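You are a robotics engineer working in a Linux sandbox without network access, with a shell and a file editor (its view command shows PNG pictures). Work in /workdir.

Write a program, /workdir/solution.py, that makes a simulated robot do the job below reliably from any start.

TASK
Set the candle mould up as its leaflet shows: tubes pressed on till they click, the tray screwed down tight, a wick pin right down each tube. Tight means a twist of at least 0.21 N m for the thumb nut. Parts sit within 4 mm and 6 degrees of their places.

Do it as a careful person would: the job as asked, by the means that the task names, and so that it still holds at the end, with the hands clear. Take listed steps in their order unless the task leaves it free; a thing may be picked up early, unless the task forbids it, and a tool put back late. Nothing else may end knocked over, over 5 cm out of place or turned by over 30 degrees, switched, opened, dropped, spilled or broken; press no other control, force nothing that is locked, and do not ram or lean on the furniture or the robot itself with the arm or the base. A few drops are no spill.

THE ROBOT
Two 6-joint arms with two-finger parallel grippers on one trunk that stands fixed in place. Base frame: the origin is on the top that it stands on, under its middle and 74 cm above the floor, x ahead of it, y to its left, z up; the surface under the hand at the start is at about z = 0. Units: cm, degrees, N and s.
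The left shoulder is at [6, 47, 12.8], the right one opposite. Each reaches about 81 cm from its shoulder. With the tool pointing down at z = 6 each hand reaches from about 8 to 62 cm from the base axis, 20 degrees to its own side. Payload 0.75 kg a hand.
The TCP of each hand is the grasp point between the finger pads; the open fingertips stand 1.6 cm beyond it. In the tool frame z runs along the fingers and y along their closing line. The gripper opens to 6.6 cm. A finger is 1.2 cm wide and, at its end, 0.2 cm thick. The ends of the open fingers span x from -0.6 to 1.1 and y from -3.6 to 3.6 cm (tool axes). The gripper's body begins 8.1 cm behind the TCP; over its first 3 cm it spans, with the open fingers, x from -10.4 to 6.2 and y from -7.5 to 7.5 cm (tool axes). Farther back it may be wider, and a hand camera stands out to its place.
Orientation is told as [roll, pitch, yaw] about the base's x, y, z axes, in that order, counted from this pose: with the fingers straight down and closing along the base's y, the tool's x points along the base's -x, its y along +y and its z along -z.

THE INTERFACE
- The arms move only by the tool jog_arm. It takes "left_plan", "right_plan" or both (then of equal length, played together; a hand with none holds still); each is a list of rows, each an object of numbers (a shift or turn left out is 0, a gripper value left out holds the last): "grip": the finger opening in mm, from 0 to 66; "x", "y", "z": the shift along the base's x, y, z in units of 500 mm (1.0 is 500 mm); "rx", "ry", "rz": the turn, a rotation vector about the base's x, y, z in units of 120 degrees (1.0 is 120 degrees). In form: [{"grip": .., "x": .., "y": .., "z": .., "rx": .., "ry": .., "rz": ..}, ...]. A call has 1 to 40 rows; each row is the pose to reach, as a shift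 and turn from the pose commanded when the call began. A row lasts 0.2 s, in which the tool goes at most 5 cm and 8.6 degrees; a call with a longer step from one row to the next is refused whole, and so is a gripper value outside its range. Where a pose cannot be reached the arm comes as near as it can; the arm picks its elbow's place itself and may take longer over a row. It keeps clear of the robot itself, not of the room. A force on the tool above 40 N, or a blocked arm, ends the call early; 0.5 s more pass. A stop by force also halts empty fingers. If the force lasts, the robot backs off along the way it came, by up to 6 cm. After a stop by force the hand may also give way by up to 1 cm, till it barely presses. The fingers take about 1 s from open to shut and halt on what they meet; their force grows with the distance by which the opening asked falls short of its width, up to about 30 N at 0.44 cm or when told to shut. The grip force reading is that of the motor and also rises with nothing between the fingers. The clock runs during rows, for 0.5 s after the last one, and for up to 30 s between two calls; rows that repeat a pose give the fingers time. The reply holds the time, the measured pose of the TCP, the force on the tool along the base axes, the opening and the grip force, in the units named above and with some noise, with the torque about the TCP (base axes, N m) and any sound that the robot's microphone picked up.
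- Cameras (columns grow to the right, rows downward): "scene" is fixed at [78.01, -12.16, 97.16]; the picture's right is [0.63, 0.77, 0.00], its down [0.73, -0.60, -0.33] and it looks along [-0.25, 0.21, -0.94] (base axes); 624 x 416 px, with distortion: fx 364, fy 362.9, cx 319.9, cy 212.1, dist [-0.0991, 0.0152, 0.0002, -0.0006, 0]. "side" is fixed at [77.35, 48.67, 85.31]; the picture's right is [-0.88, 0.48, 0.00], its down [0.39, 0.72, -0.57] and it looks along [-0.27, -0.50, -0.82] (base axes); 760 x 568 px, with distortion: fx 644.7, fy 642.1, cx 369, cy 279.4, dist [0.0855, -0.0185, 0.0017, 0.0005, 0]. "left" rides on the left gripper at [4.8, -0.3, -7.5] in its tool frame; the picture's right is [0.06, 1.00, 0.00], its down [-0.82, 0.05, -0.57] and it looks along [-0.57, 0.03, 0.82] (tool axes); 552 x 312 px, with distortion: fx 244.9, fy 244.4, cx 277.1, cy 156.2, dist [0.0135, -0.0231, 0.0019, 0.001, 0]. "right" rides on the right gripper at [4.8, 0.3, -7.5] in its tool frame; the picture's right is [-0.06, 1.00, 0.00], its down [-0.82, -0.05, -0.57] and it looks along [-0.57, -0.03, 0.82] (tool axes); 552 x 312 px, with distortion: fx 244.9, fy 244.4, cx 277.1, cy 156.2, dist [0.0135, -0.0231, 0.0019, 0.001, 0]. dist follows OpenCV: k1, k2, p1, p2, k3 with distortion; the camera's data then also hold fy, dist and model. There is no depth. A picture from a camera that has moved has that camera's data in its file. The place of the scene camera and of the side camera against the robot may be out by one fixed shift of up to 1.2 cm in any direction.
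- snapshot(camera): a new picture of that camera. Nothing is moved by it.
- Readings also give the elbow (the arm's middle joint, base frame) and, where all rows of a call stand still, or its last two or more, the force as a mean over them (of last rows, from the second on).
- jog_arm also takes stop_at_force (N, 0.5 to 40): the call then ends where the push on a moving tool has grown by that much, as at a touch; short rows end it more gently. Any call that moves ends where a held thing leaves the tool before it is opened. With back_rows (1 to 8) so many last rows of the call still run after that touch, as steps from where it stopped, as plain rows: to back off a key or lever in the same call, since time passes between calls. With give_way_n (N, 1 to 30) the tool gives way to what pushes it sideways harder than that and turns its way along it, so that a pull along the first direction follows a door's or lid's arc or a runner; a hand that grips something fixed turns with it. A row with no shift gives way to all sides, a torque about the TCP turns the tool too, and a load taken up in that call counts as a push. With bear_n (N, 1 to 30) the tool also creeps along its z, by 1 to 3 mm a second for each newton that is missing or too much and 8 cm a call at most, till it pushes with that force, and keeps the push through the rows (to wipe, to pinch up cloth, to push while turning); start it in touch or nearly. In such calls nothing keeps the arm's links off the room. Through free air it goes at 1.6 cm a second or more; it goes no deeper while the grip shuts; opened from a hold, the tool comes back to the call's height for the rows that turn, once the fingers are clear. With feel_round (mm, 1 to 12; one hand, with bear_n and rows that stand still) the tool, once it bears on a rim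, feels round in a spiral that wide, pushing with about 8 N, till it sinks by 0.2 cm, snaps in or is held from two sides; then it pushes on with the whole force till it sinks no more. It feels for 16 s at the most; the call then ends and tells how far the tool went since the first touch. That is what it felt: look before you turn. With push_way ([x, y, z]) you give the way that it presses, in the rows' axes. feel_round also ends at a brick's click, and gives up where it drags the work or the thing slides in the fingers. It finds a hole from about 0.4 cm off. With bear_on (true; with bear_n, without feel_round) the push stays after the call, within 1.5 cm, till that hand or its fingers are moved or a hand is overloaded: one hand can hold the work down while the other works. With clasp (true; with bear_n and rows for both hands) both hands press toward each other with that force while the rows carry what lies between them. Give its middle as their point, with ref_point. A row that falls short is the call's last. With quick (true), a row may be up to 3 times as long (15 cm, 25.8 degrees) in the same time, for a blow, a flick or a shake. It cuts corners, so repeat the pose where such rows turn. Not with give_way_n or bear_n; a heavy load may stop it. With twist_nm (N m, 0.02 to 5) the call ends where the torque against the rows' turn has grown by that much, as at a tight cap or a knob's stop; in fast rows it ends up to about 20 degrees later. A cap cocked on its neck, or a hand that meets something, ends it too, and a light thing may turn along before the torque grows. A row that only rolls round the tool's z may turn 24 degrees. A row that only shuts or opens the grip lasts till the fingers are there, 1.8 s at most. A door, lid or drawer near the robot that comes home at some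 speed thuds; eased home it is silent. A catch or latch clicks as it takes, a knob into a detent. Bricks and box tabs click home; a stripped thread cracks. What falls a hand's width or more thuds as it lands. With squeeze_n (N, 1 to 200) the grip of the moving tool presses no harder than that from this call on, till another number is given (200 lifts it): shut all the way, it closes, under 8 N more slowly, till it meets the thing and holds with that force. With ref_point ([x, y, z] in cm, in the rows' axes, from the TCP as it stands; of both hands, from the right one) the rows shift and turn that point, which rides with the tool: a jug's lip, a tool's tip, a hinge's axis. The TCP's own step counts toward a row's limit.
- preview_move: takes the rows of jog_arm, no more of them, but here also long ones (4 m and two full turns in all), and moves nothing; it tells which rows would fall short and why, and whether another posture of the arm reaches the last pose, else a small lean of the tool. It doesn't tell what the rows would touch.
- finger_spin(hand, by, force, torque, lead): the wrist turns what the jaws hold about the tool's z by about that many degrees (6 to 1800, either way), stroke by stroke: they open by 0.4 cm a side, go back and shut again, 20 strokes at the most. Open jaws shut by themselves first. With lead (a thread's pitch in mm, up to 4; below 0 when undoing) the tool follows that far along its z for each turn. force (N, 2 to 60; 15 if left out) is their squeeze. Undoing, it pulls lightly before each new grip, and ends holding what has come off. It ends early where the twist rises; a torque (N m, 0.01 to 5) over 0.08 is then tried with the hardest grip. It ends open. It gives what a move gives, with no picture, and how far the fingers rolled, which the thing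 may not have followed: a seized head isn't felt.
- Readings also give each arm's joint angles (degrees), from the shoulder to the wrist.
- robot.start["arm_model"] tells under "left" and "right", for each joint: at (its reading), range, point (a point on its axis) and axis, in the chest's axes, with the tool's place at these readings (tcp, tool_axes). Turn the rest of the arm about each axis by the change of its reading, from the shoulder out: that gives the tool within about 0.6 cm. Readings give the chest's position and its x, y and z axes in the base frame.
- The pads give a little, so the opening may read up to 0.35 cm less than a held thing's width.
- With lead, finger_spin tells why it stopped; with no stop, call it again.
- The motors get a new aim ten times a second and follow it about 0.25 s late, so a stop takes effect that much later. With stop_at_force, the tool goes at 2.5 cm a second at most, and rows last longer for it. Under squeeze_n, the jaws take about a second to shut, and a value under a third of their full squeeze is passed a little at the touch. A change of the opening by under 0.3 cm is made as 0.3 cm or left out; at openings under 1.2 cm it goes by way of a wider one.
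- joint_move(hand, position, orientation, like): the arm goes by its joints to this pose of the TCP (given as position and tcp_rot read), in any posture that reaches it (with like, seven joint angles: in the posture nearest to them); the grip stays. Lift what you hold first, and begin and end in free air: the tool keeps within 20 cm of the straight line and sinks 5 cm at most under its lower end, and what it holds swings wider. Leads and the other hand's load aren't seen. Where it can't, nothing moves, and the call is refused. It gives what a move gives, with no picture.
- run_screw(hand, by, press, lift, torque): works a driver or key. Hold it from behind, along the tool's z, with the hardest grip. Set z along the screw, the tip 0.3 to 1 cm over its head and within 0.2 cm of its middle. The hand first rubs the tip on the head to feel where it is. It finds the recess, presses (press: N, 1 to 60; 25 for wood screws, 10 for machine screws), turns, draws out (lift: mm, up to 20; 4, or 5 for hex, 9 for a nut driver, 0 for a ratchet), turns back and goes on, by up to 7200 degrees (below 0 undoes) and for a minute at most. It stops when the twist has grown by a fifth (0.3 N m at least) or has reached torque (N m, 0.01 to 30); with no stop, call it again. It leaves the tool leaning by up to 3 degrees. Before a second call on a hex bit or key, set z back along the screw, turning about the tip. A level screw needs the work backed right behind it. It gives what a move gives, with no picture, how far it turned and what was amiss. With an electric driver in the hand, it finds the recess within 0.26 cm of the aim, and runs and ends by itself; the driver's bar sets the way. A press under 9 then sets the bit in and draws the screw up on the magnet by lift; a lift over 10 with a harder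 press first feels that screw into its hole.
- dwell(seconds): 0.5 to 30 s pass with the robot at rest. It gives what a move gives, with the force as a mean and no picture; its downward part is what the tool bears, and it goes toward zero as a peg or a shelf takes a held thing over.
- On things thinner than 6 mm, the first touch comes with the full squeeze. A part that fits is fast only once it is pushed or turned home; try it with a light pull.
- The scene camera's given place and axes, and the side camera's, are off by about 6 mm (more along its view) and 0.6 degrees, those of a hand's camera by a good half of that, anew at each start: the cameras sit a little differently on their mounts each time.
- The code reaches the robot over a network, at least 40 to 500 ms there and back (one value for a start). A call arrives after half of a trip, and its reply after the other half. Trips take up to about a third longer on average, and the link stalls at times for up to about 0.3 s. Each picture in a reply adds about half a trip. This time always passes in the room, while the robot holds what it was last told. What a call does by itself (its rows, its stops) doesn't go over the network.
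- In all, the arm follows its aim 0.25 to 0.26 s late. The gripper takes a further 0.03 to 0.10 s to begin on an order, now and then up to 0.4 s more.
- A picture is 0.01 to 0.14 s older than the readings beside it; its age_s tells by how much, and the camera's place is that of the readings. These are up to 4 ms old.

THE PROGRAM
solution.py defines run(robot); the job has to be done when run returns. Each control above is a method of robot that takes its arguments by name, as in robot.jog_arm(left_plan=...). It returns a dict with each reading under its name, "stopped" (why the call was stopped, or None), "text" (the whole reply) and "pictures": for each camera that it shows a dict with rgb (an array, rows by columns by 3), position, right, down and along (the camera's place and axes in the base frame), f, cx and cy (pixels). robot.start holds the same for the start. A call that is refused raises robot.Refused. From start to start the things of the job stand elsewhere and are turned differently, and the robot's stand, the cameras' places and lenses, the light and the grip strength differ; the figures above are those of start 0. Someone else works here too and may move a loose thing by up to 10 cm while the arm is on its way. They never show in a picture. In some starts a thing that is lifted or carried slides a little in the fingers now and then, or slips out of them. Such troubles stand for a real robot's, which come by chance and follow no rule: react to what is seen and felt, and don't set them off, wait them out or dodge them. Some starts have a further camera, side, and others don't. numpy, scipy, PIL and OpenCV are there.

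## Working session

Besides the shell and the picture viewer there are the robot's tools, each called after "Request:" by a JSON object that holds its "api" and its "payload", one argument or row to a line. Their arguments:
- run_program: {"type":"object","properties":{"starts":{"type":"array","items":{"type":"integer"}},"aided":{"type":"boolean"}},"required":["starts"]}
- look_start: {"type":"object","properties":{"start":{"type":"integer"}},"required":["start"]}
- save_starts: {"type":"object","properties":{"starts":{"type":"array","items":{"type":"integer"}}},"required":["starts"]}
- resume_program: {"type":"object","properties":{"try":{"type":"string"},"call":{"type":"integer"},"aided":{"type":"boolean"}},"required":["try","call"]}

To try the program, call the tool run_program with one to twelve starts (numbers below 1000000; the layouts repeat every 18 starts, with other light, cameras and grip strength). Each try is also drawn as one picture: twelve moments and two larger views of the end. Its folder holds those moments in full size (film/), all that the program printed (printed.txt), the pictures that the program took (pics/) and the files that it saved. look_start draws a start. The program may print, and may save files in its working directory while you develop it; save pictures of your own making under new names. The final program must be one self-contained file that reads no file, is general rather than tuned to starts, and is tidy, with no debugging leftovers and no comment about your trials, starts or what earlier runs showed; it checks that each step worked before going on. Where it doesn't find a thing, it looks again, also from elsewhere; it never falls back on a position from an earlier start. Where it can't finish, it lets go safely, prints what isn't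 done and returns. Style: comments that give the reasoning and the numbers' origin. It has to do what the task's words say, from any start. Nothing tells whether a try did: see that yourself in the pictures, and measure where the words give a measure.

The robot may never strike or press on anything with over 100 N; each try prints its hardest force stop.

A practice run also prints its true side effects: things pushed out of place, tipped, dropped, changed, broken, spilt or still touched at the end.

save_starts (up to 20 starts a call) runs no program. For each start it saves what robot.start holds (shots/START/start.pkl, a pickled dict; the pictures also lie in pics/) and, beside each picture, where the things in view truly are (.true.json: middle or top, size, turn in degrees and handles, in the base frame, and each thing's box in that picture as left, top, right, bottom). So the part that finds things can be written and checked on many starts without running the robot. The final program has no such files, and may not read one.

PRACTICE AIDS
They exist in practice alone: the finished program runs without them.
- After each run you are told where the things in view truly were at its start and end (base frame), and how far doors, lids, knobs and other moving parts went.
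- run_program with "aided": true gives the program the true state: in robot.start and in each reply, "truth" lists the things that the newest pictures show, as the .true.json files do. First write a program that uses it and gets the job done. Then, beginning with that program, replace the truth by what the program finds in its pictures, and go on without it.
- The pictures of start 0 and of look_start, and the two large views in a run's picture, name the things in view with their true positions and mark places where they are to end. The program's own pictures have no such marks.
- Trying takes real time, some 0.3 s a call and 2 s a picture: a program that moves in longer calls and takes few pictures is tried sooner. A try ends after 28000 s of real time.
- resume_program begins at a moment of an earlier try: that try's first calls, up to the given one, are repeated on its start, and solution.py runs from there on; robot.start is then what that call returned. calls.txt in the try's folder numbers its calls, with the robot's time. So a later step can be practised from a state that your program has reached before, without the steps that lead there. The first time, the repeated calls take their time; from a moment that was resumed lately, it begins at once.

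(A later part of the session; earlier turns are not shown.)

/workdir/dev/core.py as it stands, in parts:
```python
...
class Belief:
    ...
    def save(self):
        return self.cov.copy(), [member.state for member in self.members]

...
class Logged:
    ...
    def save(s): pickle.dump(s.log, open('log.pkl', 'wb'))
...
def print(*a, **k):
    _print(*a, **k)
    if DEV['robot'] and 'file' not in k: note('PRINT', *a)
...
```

```bash
cd /workdir; sed -n '37,48p;73,136p' runs/041_start50/notes.txt | sed 's/  */ /g' | cut -c1-170
```

```text
 32 > take Plan(17.5 right stout take 0.8 [ 35.07 -32.55 2.94]/25 give 5.7 [43.95 8.8 10.86]/65) goal @[2.8 0. 6.4]
 34 travel right [ 7. -1.5 122.6 28.9 61.1 77.8] -> None (27.0s)
 35 look right tubeB 0.96
 35 inspect right stout -> stout (1.0s)
 37 look right tubeB 0.88 stout 0.75
 37 settle right [ 34.97 -34.06 6.11]/25 0.30 -> 0.22 (0.0s)
 38 settle right [ 34.88 -32.92 3.66]/25 0.15 -> 0.10 (0.0s)
 39 settle right [ 34.85 -32.58 2.94]/25 0.15 -> 0.11 (0.0s)
 40 grip right 0 -> open 6.60 4.04 (2.6s)
 42 look right tubeB 0.69
 42 LOAD stout slid 1 moved [ 0. 0. -0.] [0. 0. 0.] open 4.04 t 132
 42 PRINT Trouble: the tube isn't in the fingers as it should be
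 56 > take Plan(17.6 right stout take 0.8 [ 31.33 -35.77 9.21]/65 give 5.8 [43.92 8.73 10.86]/65) goal @[2.8 0. 6.4]
 59 travel right [ -16.9 15.9 114.2 45.4 99.5 -143. ] -> None (32.3s)
 60 look right foot 0.70 tray 0.73 tubeB 0.72 pinB 0.79
 60 inspect right stout -> stout (1.4s)
 62 look right foot 0.70 tray 0.45 tubeB 0.61 pinB 0.67 stout 0.60
 62 settle right [ 32.6 -38.62 10.72]/64 0.30 -> 0.05 (0.0s)
 63 settle right [ 31.67 -36.35 9.58]/64 0.15 -> 0.04 (0.0s)
 64 settle right [ 31.4 -35.68 9.24]/64 0.15 -> 0.10 (0.0s)
 65 grip right 0 -> open 6.60 4.06 (2.5s)
 67 look right foot 0.68 tray 0.79 pinB 0.78
 67 LOAD stout slid 1 moved [-0.02 0.02 0.04] [ 0.38 -0.42 -0.81] open 4.06 t 209
 67 > bring right [43.85 9.65 6.41]/180
 69 travel right [ 44.8 44.1 58.7 66.4 44.2 -81. ] -> None (12.8s)
 69 > watch right .. [[43.87 8.73 10.85]/65,[43.85 5. 16.77]/65] right
 71 travel left [ 32.7 -5. 140.4 83.1 29.6 -52.6] -> None (10.3s)
 72 look left foot 0.85 tray 0.89 tubeB 0.76
 73 look left foot 0.86 tray 0.88 tubeB 0.74
 74 look right pinB 0.91
 74 LOAD stout slid 1 moved [-0.03 -0.03 0.03] [-0.14 -0.32 0.29] open 4.06 t 223
 75 settle right [44.06 8.62 12.19]/64 0.10 [44.1 9.6 3. ] [1,1,0.30,4,4,0.30] -> 0.81 (0.0s)
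 76 settle right [44.06 8.62 12.19]/64 0.07 [44.1 9.6 3. ] [1,1,0.30,4,4,0.30] -> 0.06 (0.0s)
 77 look left foot 0.84 tray 0.91 tubeB 0.72
 78 look right pinB 0.96
 78 LOAD stout slid 0.1 moved [-0.01 0. 0.03] [ 0.05 0.06 -0.1 ] open 4.06 t 228
 78 settle right [44.07 8.57 12.19]/64 0.10 [44.1 9.6 3. ] [1,1,0.30,4,4,0.30] -> 0.12 (0.0s)
 82 settle right [44.07 8.57 12.19]/64 0.07 [44.1 9.6 3. ] [1,1,0.30,4,4,0.30] -> 0.03 (10.7s)
 83 look left foot 0.83 tray 0.92 tubeB 0.76
 84 look right pinB 0.91
 84 LOAD stout slid 0.1 moved [ 0.02 0. -0.04] [ 0. 0.07 -0. ] open 4.06 t 236
 84 settle right [44.1 8.59 12.19]/64 0.10 [44.1 9.5 3. ] [1,1,0.30,4,4,0.30] -> 0.05 (0.0s)
 84 line_up right [left,right] @[2.8 0. 6.4] 1.35 -> 0.04 (22.1s)
 84 TIPS [0.03 0.04 1.3 ] tilt [0.17 0.09]
 86 look left foot 0.85 tray 0.93 tubeB 0.77
 87 look right tray 0.64 pinB 0.94
 87 LOAD stout slid 0.4 moved [ 0.02 -0.01 -0.03] [-0.16 -0.57 0.31] open 4.04 t 239
 87 TIPS [0.06 0.11 0.15] tilt [-0.21 -0.54]
 87 height stout @[2.8 0. 6.4] -> 0.15 (0.0s)
 88 push 4 F [-4.6 -4.5 6.3] d [-0.07 -0.05 -0.17] q-q* [ 0.07 -0.06 0.28 -0.15 -0.1 -0.48] extra [ 0. -0. 0. 0. -0. 0.]
 89 push 7 F [ 1.4 1.3 10.3] d [-0.07 -0.05 -0.17] q-q* [ 0.07 -0.18 0.2 -0.31 -0.02 -0.18] extra [-0.04 0.11 -0.11 0.23 0.02 0.1 ]
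 90 push 10 F [ 3.3 2.7 13.1] d [-0.06 -0.05 -0.19] q-q* [ 0.04 -0.16 0.22 -0.2 -0.01 -0.29] extra [-0.08 0.22 -0.23 0.42 0.03 0.21]
 91 push 13 F [-2.4 -2.3 15.6] d [-0.03 -0.1 -0.27] q-q* [ 0.04 -0.15 0.18 -0.56 -0.1 0.23] extra [-0.11 0.33 -0.36 0.55 0.03 0.37]
 92 push 16 F [-2.4 -2.6 18.5] d [ 0.01 -0.12 -0.28] q-q* [ 0.04 -0.22 0.12 -0.83 -0.09 0.19] extra [-0.13 0.45 -0.44 0.96 0.07 0.14]
 93 < jog_arm {} heard: snap
 93 push 19 F [ 0.4 1. 15.2] d [-0.13 -0.22 -1.56] q-q* [ 0.09 0.81 0.11 -1.13 0.05 -0.38] extra [-0.16 0.59 -0.51 1.46 0.12 0.02]
 94 push 0 F [3.1 1.4 0.3] d [-0.12 -0.13 -1.58] q-q* [-0.02 -0.14 0.02 -0.8 0.46 -0.07] extra [-0. 0. -0. 0. -0. -0.]
 94 > let_go right foot
 95 grip right 5.10 -> open 6.60 5.12 (1.7s)
 96 REL stout [-0.08 0.19 -1.43] tilt [ 0.24 -0.06]
 97 look left foot 0.90 tray 0.93 tubeB 0.75 stout 0.29
 98 look right foot 0.37 pinB 0.63 stout 0.17
 98 > watch right .. [] left
 101 travel left [ 23.2 31.1 73.2 44. 78.9 146.2] -> None (11.0s)
 102 look left foot 0.88
 102 REL stout [-0.08 0.19 -1.43] tilt [ 0.24 -0.06]
 103 look left foot 0.89 stout 0.62
 104 look right foot 0.38 pinB 0.75 stout 0.04
 104 > watch right .. [] left
 107 travel left [ 39.5 24.2 75.4 3.3 77.3 -44.8] -> None (11.2s)
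 108 look left foot 0.79 tray 0.82 tubeB 0.88
 108 REL stout [-0.53 0.39 -0.53] tilt [ 1.1 -1.39]
 109 look left foot 0.85 tray 0.79 tubeB 0.86 stout 0.42
 110 look right foot 0.52 pinB 0.62 stout 0.24
 110 REL stout [-0.06 0.04 -1.14] tilt [-9.69 0.2 ]
 110 SITS False
```

```bash
cd /workdir; python3 -c "
from PIL import Image
im=Image.open('runs/041_start50/film.png'); print(im.size); im.thumbnail((1300,1300)); im.save('view/a.png')"; ls runs/041_start50/o | tr '\n' ' ' | cut -c1-900
```

```text
(1280, 1000)
0005_scene.jpg 0006_side.jpg 0007_scene.jpg 0008_side.jpg 0011_left.jpg 0014_left.jpg 0021_right.jpg 0024_right.jpg 0028_scene.jpg 0029_side.jpg 0032_right.jpg 0035_right.jpg 0037_right.jpg 0042_right.jpg 0046_right.jpg 0051_scene.jpg 0052_side.jpg 0056_right.jpg 0060_right.jpg 0062_right.jpg 0067_right.jpg 0072_left.jpg 0073_left.jpg 0074_right.jpg 0077_left.jpg 0078_right.jpg 0083_left.jpg 0084_right.jpg 0086_left.jpg 0087_right.jpg 0097_left.jpg 0098_right.jpg 0102_left.jpg 0103_left.jpg 0104_right.jpg 0108_left.jpg 0109_left.jpg 0110_right.jpg 0111_scene.jpg 0112_side.jpg 0115_right.jpg 0118_left.jpg 0122_right.jpg 0123_scene.jpg 0124_side.jpg 0125_scene.jpg 0126_side.jpg 0128_right.jpg 0133_right.jpg 0144_left.jpg 0145_scene.jpg 0146_side.jpg 0147_scene.jpg 0148_side.jpg 0149_left.jpg 0150_right.jpg 0153_left.jpg 0154_right.jpg 0157_left.jpg 0158_scene.jpg 0159_side.jpg 0160_left.jp
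```

View /workdir/view/a.png

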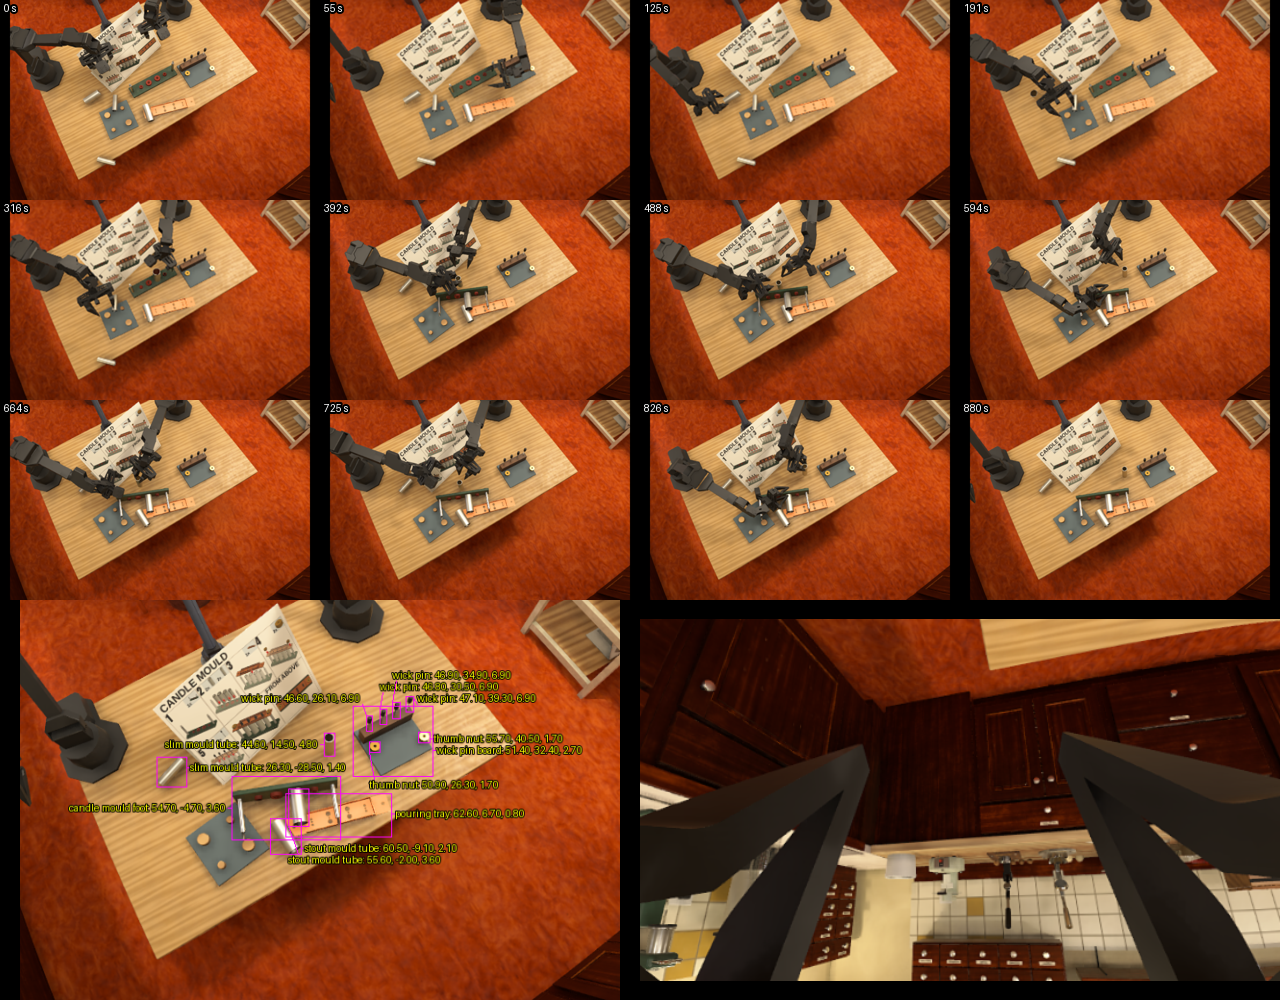

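```bash
cd /workdir; sed -n '146,200p' runs/041_start50/notes.txt | grep -v 'choose\|settle' | sed 's/  */ /g' | cut -c1-190
```

```text
 110 > hunt [slim,stout,slim,stout,slim,stout] [ 53.5 -21. -0. ] 
 111 look scene foot 0.75 tray 0.77 tubeB 0.91 pinB 0.86
 112 look side foot 0.74 tray 0.82 tubeB 0.92 pinB 0.87
 114 travel right [ 36.4 21.6 61.8 -24. 70.5 -139.4] -> None (6.8s)
 115 look right foot 0.85 tray 0.82 tubeB 0.93
 115 find [slim,stout,slim,stout] [ 36. 72. -39. -3.] -> ['[ 44.74 -18.21 2.18]/80', None, None, None] ['slim 0.60', 'stout 0.56', 'stout 0.56', 'slim 0.53', 'slim 0.53'] (5.5s)
 115 > take Plan(18.1 left stout take 8.8 [56.74 -4.12 2.65]/59 give 0.0 [43.47 9.51 9.15]/35) goal @[2.8 0. 6.4]
 117 travel left [ 52. 50.4 52.7 -51. 32.6 80.2] -> None (28.9s)
 118 look left tray 0.42
 118 inspect left stout -> None (1.2s)
 118 > take Plan(30.4 right slim take 1.8 [ 69.23 -39.31 2.1 ]/56 give 1.2 [43.85 -1.59 9.15]/35) goal @[-7.9 0. 6.4]
 121 travel right [ -9.6 39.3 80.6 69.6 47.8 -101.6] -> None (11.7s)
 122 look right tray 0.13 tubeB 0.26 pinB 0.41
 122 > seek_nearby tray []
 123 look scene foot 0.02 tubeB 0.10 pinB 0.84
 124 look side foot 0.09 tubeB 0.11 pinB 0.87
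 124 find [tray] [50. 74. -5. 19.] -> [None] [' 0.38', ' 0.38', ' 0.20', ' 0.18'] (1.5s)
 124 > seek_nearby tubeB []
 125 look scene foot 0.02 tray 0.63 pinB 0.87
 126 look side foot 0.10 tray 0.75 pinB 0.89
 126 find [tubeB] [ 42. 66. -33. -9.] -> ['[ 53.26 -23.88 0. ]/180'] [' 0.74', ' 0.49', ' 0.10'] (1.4s)
 126 inspect right slim -> slim (12.3s)
 128 look right tray 0.38 tubeB 0.96 slim 0.77
 131 grip right 0 -> open 6.60 2.65 (1.9s)
 133 look right tray 0.30 tubeB 1.00
 133 LOAD slim slid 1 moved [-0.04 -0.02 0.05] [-0.39 -0.73 -0.27] open 2.65 t 350
 133 > bring right [44.09 -1.11 6.41]/180
 136 travel left [-10. -25. 90. 0. 80. 0.] -> None (15.4s)
 140 travel right [ 41.4 34.9 63.6 30.5 59.9 121.6] -> None (44.0s)
 140 > watch right .. [[44.11 -1.64 9.2 ]/36,[44.12 -5.73 14.89]/36] right
 143 travel left [ 57.8 14.4 99.9 -19.5 32.1 27.6] -> None (12.8s)
 144 look left foot 0.08 tray 0.44 tubeB 0.26
 144 > seek_nearby foot []
 145 look scene tray 0.61 tubeB 0.89 pinB 0.86
 146 look side tray 0.77 tubeB 0.90 pinB 0.87
 146 find [foot] [32. 56. -5. 19.] -> [None] [' 0.08', ' 0.07', ' 0.04', ' 0.03'] (2.5s)
 146 > seek_nearby tubeB []
 147 look scene foot 0.06 tray 0.62 pinB 0.86
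 148 look side foot 0.08 tray 0.75 pinB 0.87
 148 find [tubeB] [ 41. 65. -36. -12.] -> ['[ 53.48 -24. 0. ]/180'] [' 0.65', ' 0.38'] (1.3s)
 149 look left foot 0.08 tray 0.42 tubeB 0.10
 150 look right foot 0.07 tray 0.65
 150 LOAD slim slid 1 moved [ 0.18 -0.03 0.11] [-0.22 -0.8 -0.15] open 2.65 t 391
 153 look left foot 0.05 tray 0.44 tubeB 0.42
```

```bash
cd /workdir; cat src/f_bench.py; cat src/g_plan.py
```

```text
# ---------------------------------------------------------------------------------------------
# Keeping track of the things of the job.
# ---------------------------------------------------------------------------------------------
PARKED = np.array([-10.0, -25, 90, 0, 80, 0])  # joints: folded back, out of all cameras' way


def square(middle, half):
    return middle[0] - half, middle[0] + half, middle[1] - half, middle[1] + half


class Bench(Rig):
    def __init__(self, robot):
        super().__init__(robot)
        self.leaflet, self.foot, self.tray = (self.add(*part) for part in (
            ("leaflet", leaflet_shape()), ("foot", foot_shape()), ("tray", tray_shape())))
        self.tube_board = self.add("tube board", tube_board_shape())
        self.pin_board = self.add("pin board", pin_board_shape())
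        # One more than there are of each kind, so that a mistaken one doesn't crowd out a true one.
        self.tubes = [self.add("tube", tube_shape(kind), kind) for kind in ("slim", "stout") * 3]
        self.nuts = [self.add("nut", nut_shape()) for _ in range(3)]
        self.pins = [self.add("pin", pin_shape()) for _ in range(4)]
        self.fixed = [name for name in self.cameras if name not in self.arms]
        self.surveyed = False

    def landmarks(self):
        """Large things that rest on the table; the arms are corrected by them."""
        return [thing for thing in (self.foot, self.tray, self.tube_board, self.pin_board)
                if thing.found and thing.parent not in self.arms.values()]

    def jolt(self, by):
        """The mould stands loose, and a touch may have shifted it by so many cm."""
        self.foot.loosen(doubt((by, by, 0), (0, 0, 5 * by)))

    def look(self, name, *things, least=0.3):
        """Take a picture; fit the landmarks to it, and then these things one by one."""
        view = self.view(name)
        view.verdict = fit(self.belief, view, [t for t in self.landmarks() if t not in things])
        for thing in things:
            view.verdict.update(fit(self.belief, view, [thing], least))
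        return view

    def review(self, name):
        """Look, and seek anew the landmarks that aren't where they were."""
        view = self.look(name)
        for thing, support in view.verdict.items():
            if support is not None and support < 0.3 and not thing.parent and Trace(view, thing).weight > 30:
                self.seek_nearby(thing, [view])
        return view

    def seek_nearby(self, thing, views):
        """Someone may have moved it by 10 cm. If it doesn't show, it is left where it was."""
        saved, thing.found = self.belief.save(), False
        views = views + [self.look(name) for name in self.fixed if views[0].camera is not self.cameras[name]]
        find(self, views, [thing], square(thing.place, 12), 0.4)
        if thing.found:
            return True
        self.belief.restore(saved)
        thing.found = True
        return False

    def park(self, *arms):
        for arm in arms or self.arms.values():
            if np.abs(arm.true - PARKED).max() > 5:
                self.travel(arm, PARKED, grip=None if arm.load else OPEN)

    def go(self, arm, goal, **options):
        """Travel, with the other arm parked first if it is in the way."""
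        other = self.other(arm)
        if goal is None:
            raise Trouble("out of the %s arm's reach" % arm.side)
        try:
            if between(arm.balls(goal, arm.parts()), other.balls(other.true, other.parts())).min() > 6:
                return self.travel(arm, goal, **options)
        except Trouble:
            pass
        self.park(other)
        self.travel(arm, goal, **options)

    def overlook(self, point, distances=(32, 38), slopes=(90, 75, 60, 45), arm=None):
        """Bring a hand camera over a point, and tell what it sees; None if neither gets there."""
        points = point + grid((-10, 0, 10), (-10, 0, 10), [0])
        for arm in [arm] if arm else sorted(self.arms.values(), key=lambda a: norm(a.kin.shoulder - point)):
            if not arm.load:
                for q in self.vantages(arm, points, distances, slopes, dislike=lambda sight: 3 + 3 * sight[2])[:2]:
                    try:
                        self.go(arm, q, grip=OPEN)
                        return self.review(arm.side)
                    except Trouble:
                        pass

    def hunt(self, pool, near, enough):
        """Look over the table, outward from `near`, for things of one name till `enough` gives a
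        result. What was known of the loose ones in sight is dropped: they roll, or someone moves them."""
        wide = [self.review(name) for name in self.fixed]
        spots = [p for p in near * (1, 1, 0) + grid(np.arange(-4, 5) * 18, np.arange(-7, 8) * 18, [2])
                 if TABLE[0] < p[0] < TABLE[1] and TABLE[2] < p[1] < TABLE[3]]
        stale = [thing for thing in pool if thing.found and not thing.parent]
        for spot in sorted(spots, key=lambda p: norm(p - near)):
            view = self.overlook(spot)
            if view:
                for thing in [thing for thing in stale if np.abs(thing.place - spot)[:2].max() < 15]:
                    thing.found = False
                    stale.remove(thing)
                find(self, [view] + wide, [thing for thing in pool if not thing.found], square(spot, 18), 0.33)
                result = enough()
                if result:
                    return result
        raise Trouble("no %s is to be seen where a hand can take it" % pool[0].name)

    def survey(self):
        """Find the large things from above before anything moves, then let each hand's camera
        see the foot from two sides, which shows how its joints read wrong."""
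        start = [self.view(name, picture) for name, picture in self.robot.start["pictures"].items()]
        wide = [view for view in start if view.camera is self.cameras["scene"]]
        large = [self.leaflet, self.foot, self.tube_board, self.pin_board, self.tray]
        for second in (False, True):
            for thing in large:
                if not thing.found:
                    find(self, wide, [thing], TABLE, 0.35)
            self.park()
            wide = [self.look(name) for name in self.fixed]
        for thing in large[1:]:
            if not thing.found:
                self.hunt([thing], self.foot.place if self.foot.found else np.array([45.0, 0, 0]), lambda: thing.found)
        for pin, hole in zip(self.pins, PIN_HOLES):
            pin.put(self.pin_board.pose @ pose(None, (*hole, BOARD_TOP)), doubt(0.05, 1), self.pin_board)
        for arm in self.arms.values():
            for distances, slopes in (((36,), (90, 75, 60)), ((24,), (50, 35))):
                self.overlook(self.foot.place + 2 * UP, distances, slopes, arm)
            self.park(arm)
        self.surveyed = True


# ---------------------------------------------------------------------------------------------
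# Choosing how to take a thing: the grip has to suit both where it lies and where it is to go.
# ---------------------------------------------------------------------------------------------
PAD_MIDDLE = 0.3  # the pads' middle along the tool's x
HOVER = 7.0  # from this far off the hand takes a last look
SPINS = [pose(rot_z(a)) for a in range(0, 360, 15)]
FLIP = pose(rot_x(180))
# How far a thing is lifted off its place, and from how far over its goal it is lowered.
RISES = {"tube": (6, 4), "tray": (4, 6.5), "nut": (4, 4), "pin": (10.5, 10.5)}
DETOUR = 6  # what it costs to set a thing down and take it anew

# `pose` is the tool in the held thing's frame; `tip` is how the thing tips as the pads close on it.
Grip = collections.namedtuple("Grip", "cost pose width tip", defaults=[np.eye(4)])
Stance = collections.namedtuple("Stance", "cost pose way")  # the tool there; its way to and fro
Plan = collections.namedtuple("Plan", "cost arm thing grip take give goal")


class Place:
    """Where a thing is to go: a pose in the frame of a base, or else on the table."""

    def __init__(self, base, at, kind=None):
        self.base, self.at, self.kind = base, at, kind
        self.thing, self.fast = None, False  # what is in it, and whether that is clicked or tight

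    @property
    def pose(self):
        return self.base.pose @ self.at if self.base else self.at


def grip_at(point, tilt, roll, depth, azimuth=0):
    """The tool in a thing's frame, with this point of it between the pads, `depth` beyond the TCP."""
    return pose(leaning(azimuth, tilt, roll), point) @ pose(None, (-PAD_MIDDLE, 0, -depth))


def low_grip(x, y, floor, tilt, roll, azimuth=0):
    """A grip whose fingertips stay 3 mm above the height `floor`, on which the thing rests."""
    return grip_at((x, y, floor + 0.3 + 0.7 * math.cos(tilt * DEG) + 0.55 * math.sin(tilt * DEG)),
                   tilt, roll, 0.9, azimuth)


def width(thing):
    return 2 * {"tube": TUBE_RADIUS.get(thing.kind), "nut": NUT_RADIUS, "pin": PIN_HEAD_RADIUS,
                "tray": TRAY_WIDTH / 2}[thing.name]


def grips(thing, poor):
    """The ways to hold it. A grip's tilt is the one that it will have on the mould."""
    leans, across = list(itertools.product((0, 10, 20, 30, 40, 50, 60, 70), (0, 180))), width(thing)
    if thing.name == "tube":  # pressing is the harder for the wrist, the more it is tilted
        places = [(z, 1.15) for z in (3.7, 2.5, 0.5, -1.5)] + [(3.7, 0.5)] if poor else [(2.5, 0.5), (0.5, 0.5)]
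        return [Grip((tilt / 60) ** 2 + abs(2.5 - z) / 3 + (roll == 0) / 2, grip_at((0, 0, z), tilt, roll, depth), across)
                for tilt in range(25, 76 + 10 * poor, 10) for roll in (0, 180) for z, depth in places]
    if thing.name == "tray":  # across both walls or by one, but not where a fingertip would catch in a large hole
        holds = [(x, y, 0) for x in ((6.5, 9) if poor else (0, 5.2, 7.5)) for y in (0, -2.62, 2.62)]
        holds += [(10, y, 90 * way) for y in ((-1.4, 1.4) if poor else (0,)) for way in (-1, 1)]
        square = [Grip((tilt / 50) ** 2 + (x / 4) ** 2 + (y != 0 or azimuth != 0) / 2,
                       low_grip(-x, y, TRAY_FLOOR, tilt + 5 * poor, roll, azimuth), TRAY_WALL if y or azimuth else across)
                  for tilt, roll in leans for x, y, azimuth in holds]
        # At the end of its reach the hand has to lean away from a side wall, and so tips the tray up.
        return square + [Grip((tilt / 50) ** 2 + (x / 4) ** 2 + tip / 5, low_grip(-x, y, 0.35, tilt, roll), TRAY_WALL,
                              pose(rot_x(-tip * np.sign(y)), (0, y, 0)) @ pose(None, (0, -y, 0)))
                         for tilt, roll in leans * poor for x in (7, 8.8) for y in (-2.62, 2.62) for tip in (12, 22)]
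    if thing.name == "nut":
        return [Grip((tilt / 30) ** 2 + (side is FLIP), side @ low_grip(0, 0, -NUT_HEIGHT / 2, tilt, roll), across)
                for tilt, roll in leans * (not poor) for side in (np.eye(4), FLIP)[:1 + upside_down(thing)]]
    # The own camera sees a pin's tip past its head, and within the picture, only at some tilts.
    # A pin that lies has to be taken with the very fingertips, or they would meet the table.
    holds = [(0.5, 1.3), (0.5, 1.45), (1.0, 1.35)] if poor else [(1.0, 0.9)]
    return [Grip((tilt / 60) ** 2 + 1.5 * (tilt in (20, 30) if roll else tilt > 10),
                 grip_at((0, 0, PIN_LENGTH - below), tilt, roll, depth), across)
            for tilt, roll in leans + [(80, 180)] * poor for below, depth in holds]


def likenesses(thing, m, flips=False):
    """The poses in which the thing looks just as it does in this one."""
    if thing.name == "tray":
        return [m, m @ SPINS[12]]
    if abs(m[2, 2]) < 0.99:  # let one of them have the hand straight above
        m = m @ pose(rot_z(heading(-m[2, :2])))
    return [m @ flip @ spin for flip in (np.eye(4), FLIP)[:1 + (flips and thing.name == "tube")] for spin in SPINS]


class Planner(Bench):
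    def __init__(self, robot):
        super().__init__(robot)
        self.tried = []  # tool poses that the present step has been after; a third try is made otherwise

    def crowding(self, arm, poses, parts, but):
        """What it costs to be so near to things. The farther a part of the arm is from the
        fingertips, the more room it needs."""
        joints = [arm.reach(m, 0) for m in poses]
        if any(q is None for q in joints):
            return np.inf
        balls = np.array([arm.balls(q, parts) for q in joints])
        need = 0.25 + 0.1 * np.linalg.norm(balls[0, :, :3] - poses[0][:3, 3], axis=1)
        soft = [thing for thing in self.tubes + self.nuts if thing.parent is None]
        gaps = self.gaps(arm, balls, but, alone=True, soft=soft)
        tight = (2 - gaps / need).clip(0) ** 2
        return np.inf if gaps.min() < 0 else tight.max() + 0.05 * tight.sum() / len(poses)

    def stance(self, arm, poses, opening, rise, bound=np.inf, but=()):
        """The cheapest of these tool poses from which the hand can also go up by `rise`."""
        options, parts, best = [], hand_balls(min(OPEN, opening)), Stance(bound, None, None)
        for m in poses:
            q = arm.reach(m) if m[2, 2] < 0.1 and abs(m[2, 1]) < 0.75 else None
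            above = None if q is None else arm.reach(shifted(m, rise * UP))
            if above is not None:
                tries = sum((np.array(apart(m, other)) < (2, 22)).all() for other in self.tried)
                cost = max(arm.strain(q), arm.strain(above)) + 4 * m[2, 1] ** 2 + 4 * max(0, tries - 1)
                options.append((cost, m))
        for cost, m in sorted(options, key=lambda option: option[0]):
            if cost < best.cost:
                cost += self.crowding(arm, [m], parts, but)
            for extra, way in enumerate((-m[:3, 2], unit(UP - m[:3, 2]), UP)):
                if cost + extra / 3 < best.cost:
                    path = [shifted(m, way * d) for d in (1.5, 3, 5, HOVER)]
                    total = cost + extra / 3 + self.crowding(arm, path, parts, but)
                    best = Stance(total, m, way) if total < best.cost else best
        return best

    def extend(self, plans, m, giving, bound=np.inf, every=False):
        """Add to each plan a stance for taking or giving its thing in pose m. Tells the plans that
        cost less than `bound`, the cheapest first; unless `every`, only that one counts."""
        longer, thing = [], plans[0].thing if plans else None
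        poses = plans and likenesses(thing, m, flips=not giving)
        for plan in plans:
            if plan.cost < bound:
                tool = plan.grip.pose if giving else plan.grip.tip @ plan.grip.pose
                stance = self.stance(plan.arm, [m @ tool for m in poses], plan.grip.width + 1.6 - 0.6 * giving,
                                     RISES[thing.name][giving], bound - plan.cost, [thing] * (not np.allclose(m, thing.pose)))
                if stance.pose is not None:
                    longer.append(plan._replace(cost=plan.cost + stance.cost, **{"give" if giving else "take": stance}))
                    bound = bound if every else longer[-1].cost
        return sorted(longer, key=lambda plan: plan.cost)

    def endings(self, blanks, goals):
        """The ways to give a thing at the goals. Those far from the thing's side of the table
        come first: a filled place is in the hand's way."""
        thing = blanks[0].thing
        shoulder = min((arm.kin.shoulder for arm in self.arms.values()), key=lambda s: norm(s - thing.place))
        order = sorted(goals, key=lambda goal: -norm(goal.pose[:3, 3] - shoulder))
        plans = [plan._replace(cost=plan.cost + 9 * skipped * (thing.name != "nut"), goal=goal)
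                 for skipped, goal in enumerate(order) if goal.kind == thing.kind
                 for plan in self.extend(blanks, goal.pose, True, every=True)]
        plans.sort(key=lambda plan: plan.cost)
        # Once the mould is built up, its tray may be the only place that both hands reach.
        relays = [self.tray.pose @ pose(None, (x, 0, TRAY_FLOOR + NUT_HEIGHT / 2))
                  for x in np.arange(-5.4, 5.5, 1.8) if thing in self.nuts]
        plans += [plan._replace(cost=plan.cost + DETOUR + onward.cost, goal=Place(None, spot))
                  for spot in relays for onward in self.extend(plans, spot, False)[:1]
                  for plan in self.extend(blanks, spot, True, every=True)]
        return sorted(plans, key=lambda plan: plan.cost)

    def bare_places(self, thing):
        """Places on bare wood, 4 cm clear of the table's edge and of all else but this thing."""
        places = grid(np.arange(26, 67, 5), np.arange(-50, 51, 5), [0])
        room = np.min([other.shape.distance(apply(inverse(other.pose), places + UP)) for other in self.things
                       if other.found and other is not thing], 0)
        view = self.samples["scene"]
        rings = view.project(places[:, None] + grid((-4, -2, 0, 2, 4), (-4, -2, 0, 2, 4), [0]))
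        bare = (view.painted("wood", rings) > 0.4).mean(1) > 0.9
        return places[bare & (room > 4 + 4 * (thing.name == "pin")) & (ground(self, self.nuts[0], places) == 0)]

    def spots(self, thing):
        """Poses in which a small thing can be set down on the table. A nut is turned over in two
        quarter turns, by way of its rim; the fingers need room under a pin."""
        m = {"tube": pose(None, TUBE_LENGTH / 2 * UP), "pin": pose(rot_y(90), (-PIN_LENGTH / 2, 0, 1.3)),
             "nut": pose(rot_y(90), NUT_RADIUS * UP) if upside_down(thing) else pose(None, NUT_HEIGHT / 2 * UP)
             }.get(thing.name)
        return [] if m is None else [pose(rot_z(self.random.uniform(0, 360)), place) @ m
                                     for place in self.random.permutation(self.bare_places(thing))]

    def choose(self, pool, goals, poor=False):
        """The best plan for any loose thing of the pool, or None. Its goal is one of the given
        ones, or else a place on the table from which the thing is to be taken anew."""
        kinds = [goal.kind for goal in goals]
        blanks = {thing: [Plan(grip.cost, arm, thing, grip, None, None, None) for arm in self.arms.values()
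                          for grip in grips(thing, False) + grips(thing, True) * poor]
                  for thing in pool if thing.found and thing.parent in (None, self.pin_board) and thing.kind in kinds}
        endings = {thing: self.endings(plans, goals) for thing, plans in blanks.items()}
        best = Plan(np.inf, *[None] * 6)
        for thing, plans in endings.items():
            best = (self.extend(plans, thing.pose, False, best.cost) or [best])[0]
        for thing, plans in endings.items():
            spare = best.cost - DETOUR - (plans[0].cost if plans else np.inf)
            beginnings = self.extend(blanks[thing], thing.pose, False, spare, every=True) if spare > 0 else []
            for spot in self.spots(thing) if beginnings else ():
                for first in self.extend(beginnings, spot, True, best.cost - DETOUR - plans[0].cost)[:1]:
                    for second in self.extend(plans, spot, False, best.cost - DETOUR - first.cost)[:1]:
                        best = first._replace(cost=first.cost + second.cost + DETOUR, goal=Place(None, spot))
        if not poor and (not best.arm or max(best.take.cost, best.give.cost) > 6):
            return self.choose(pool, goals, True)
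        return best if best.arm else None
```

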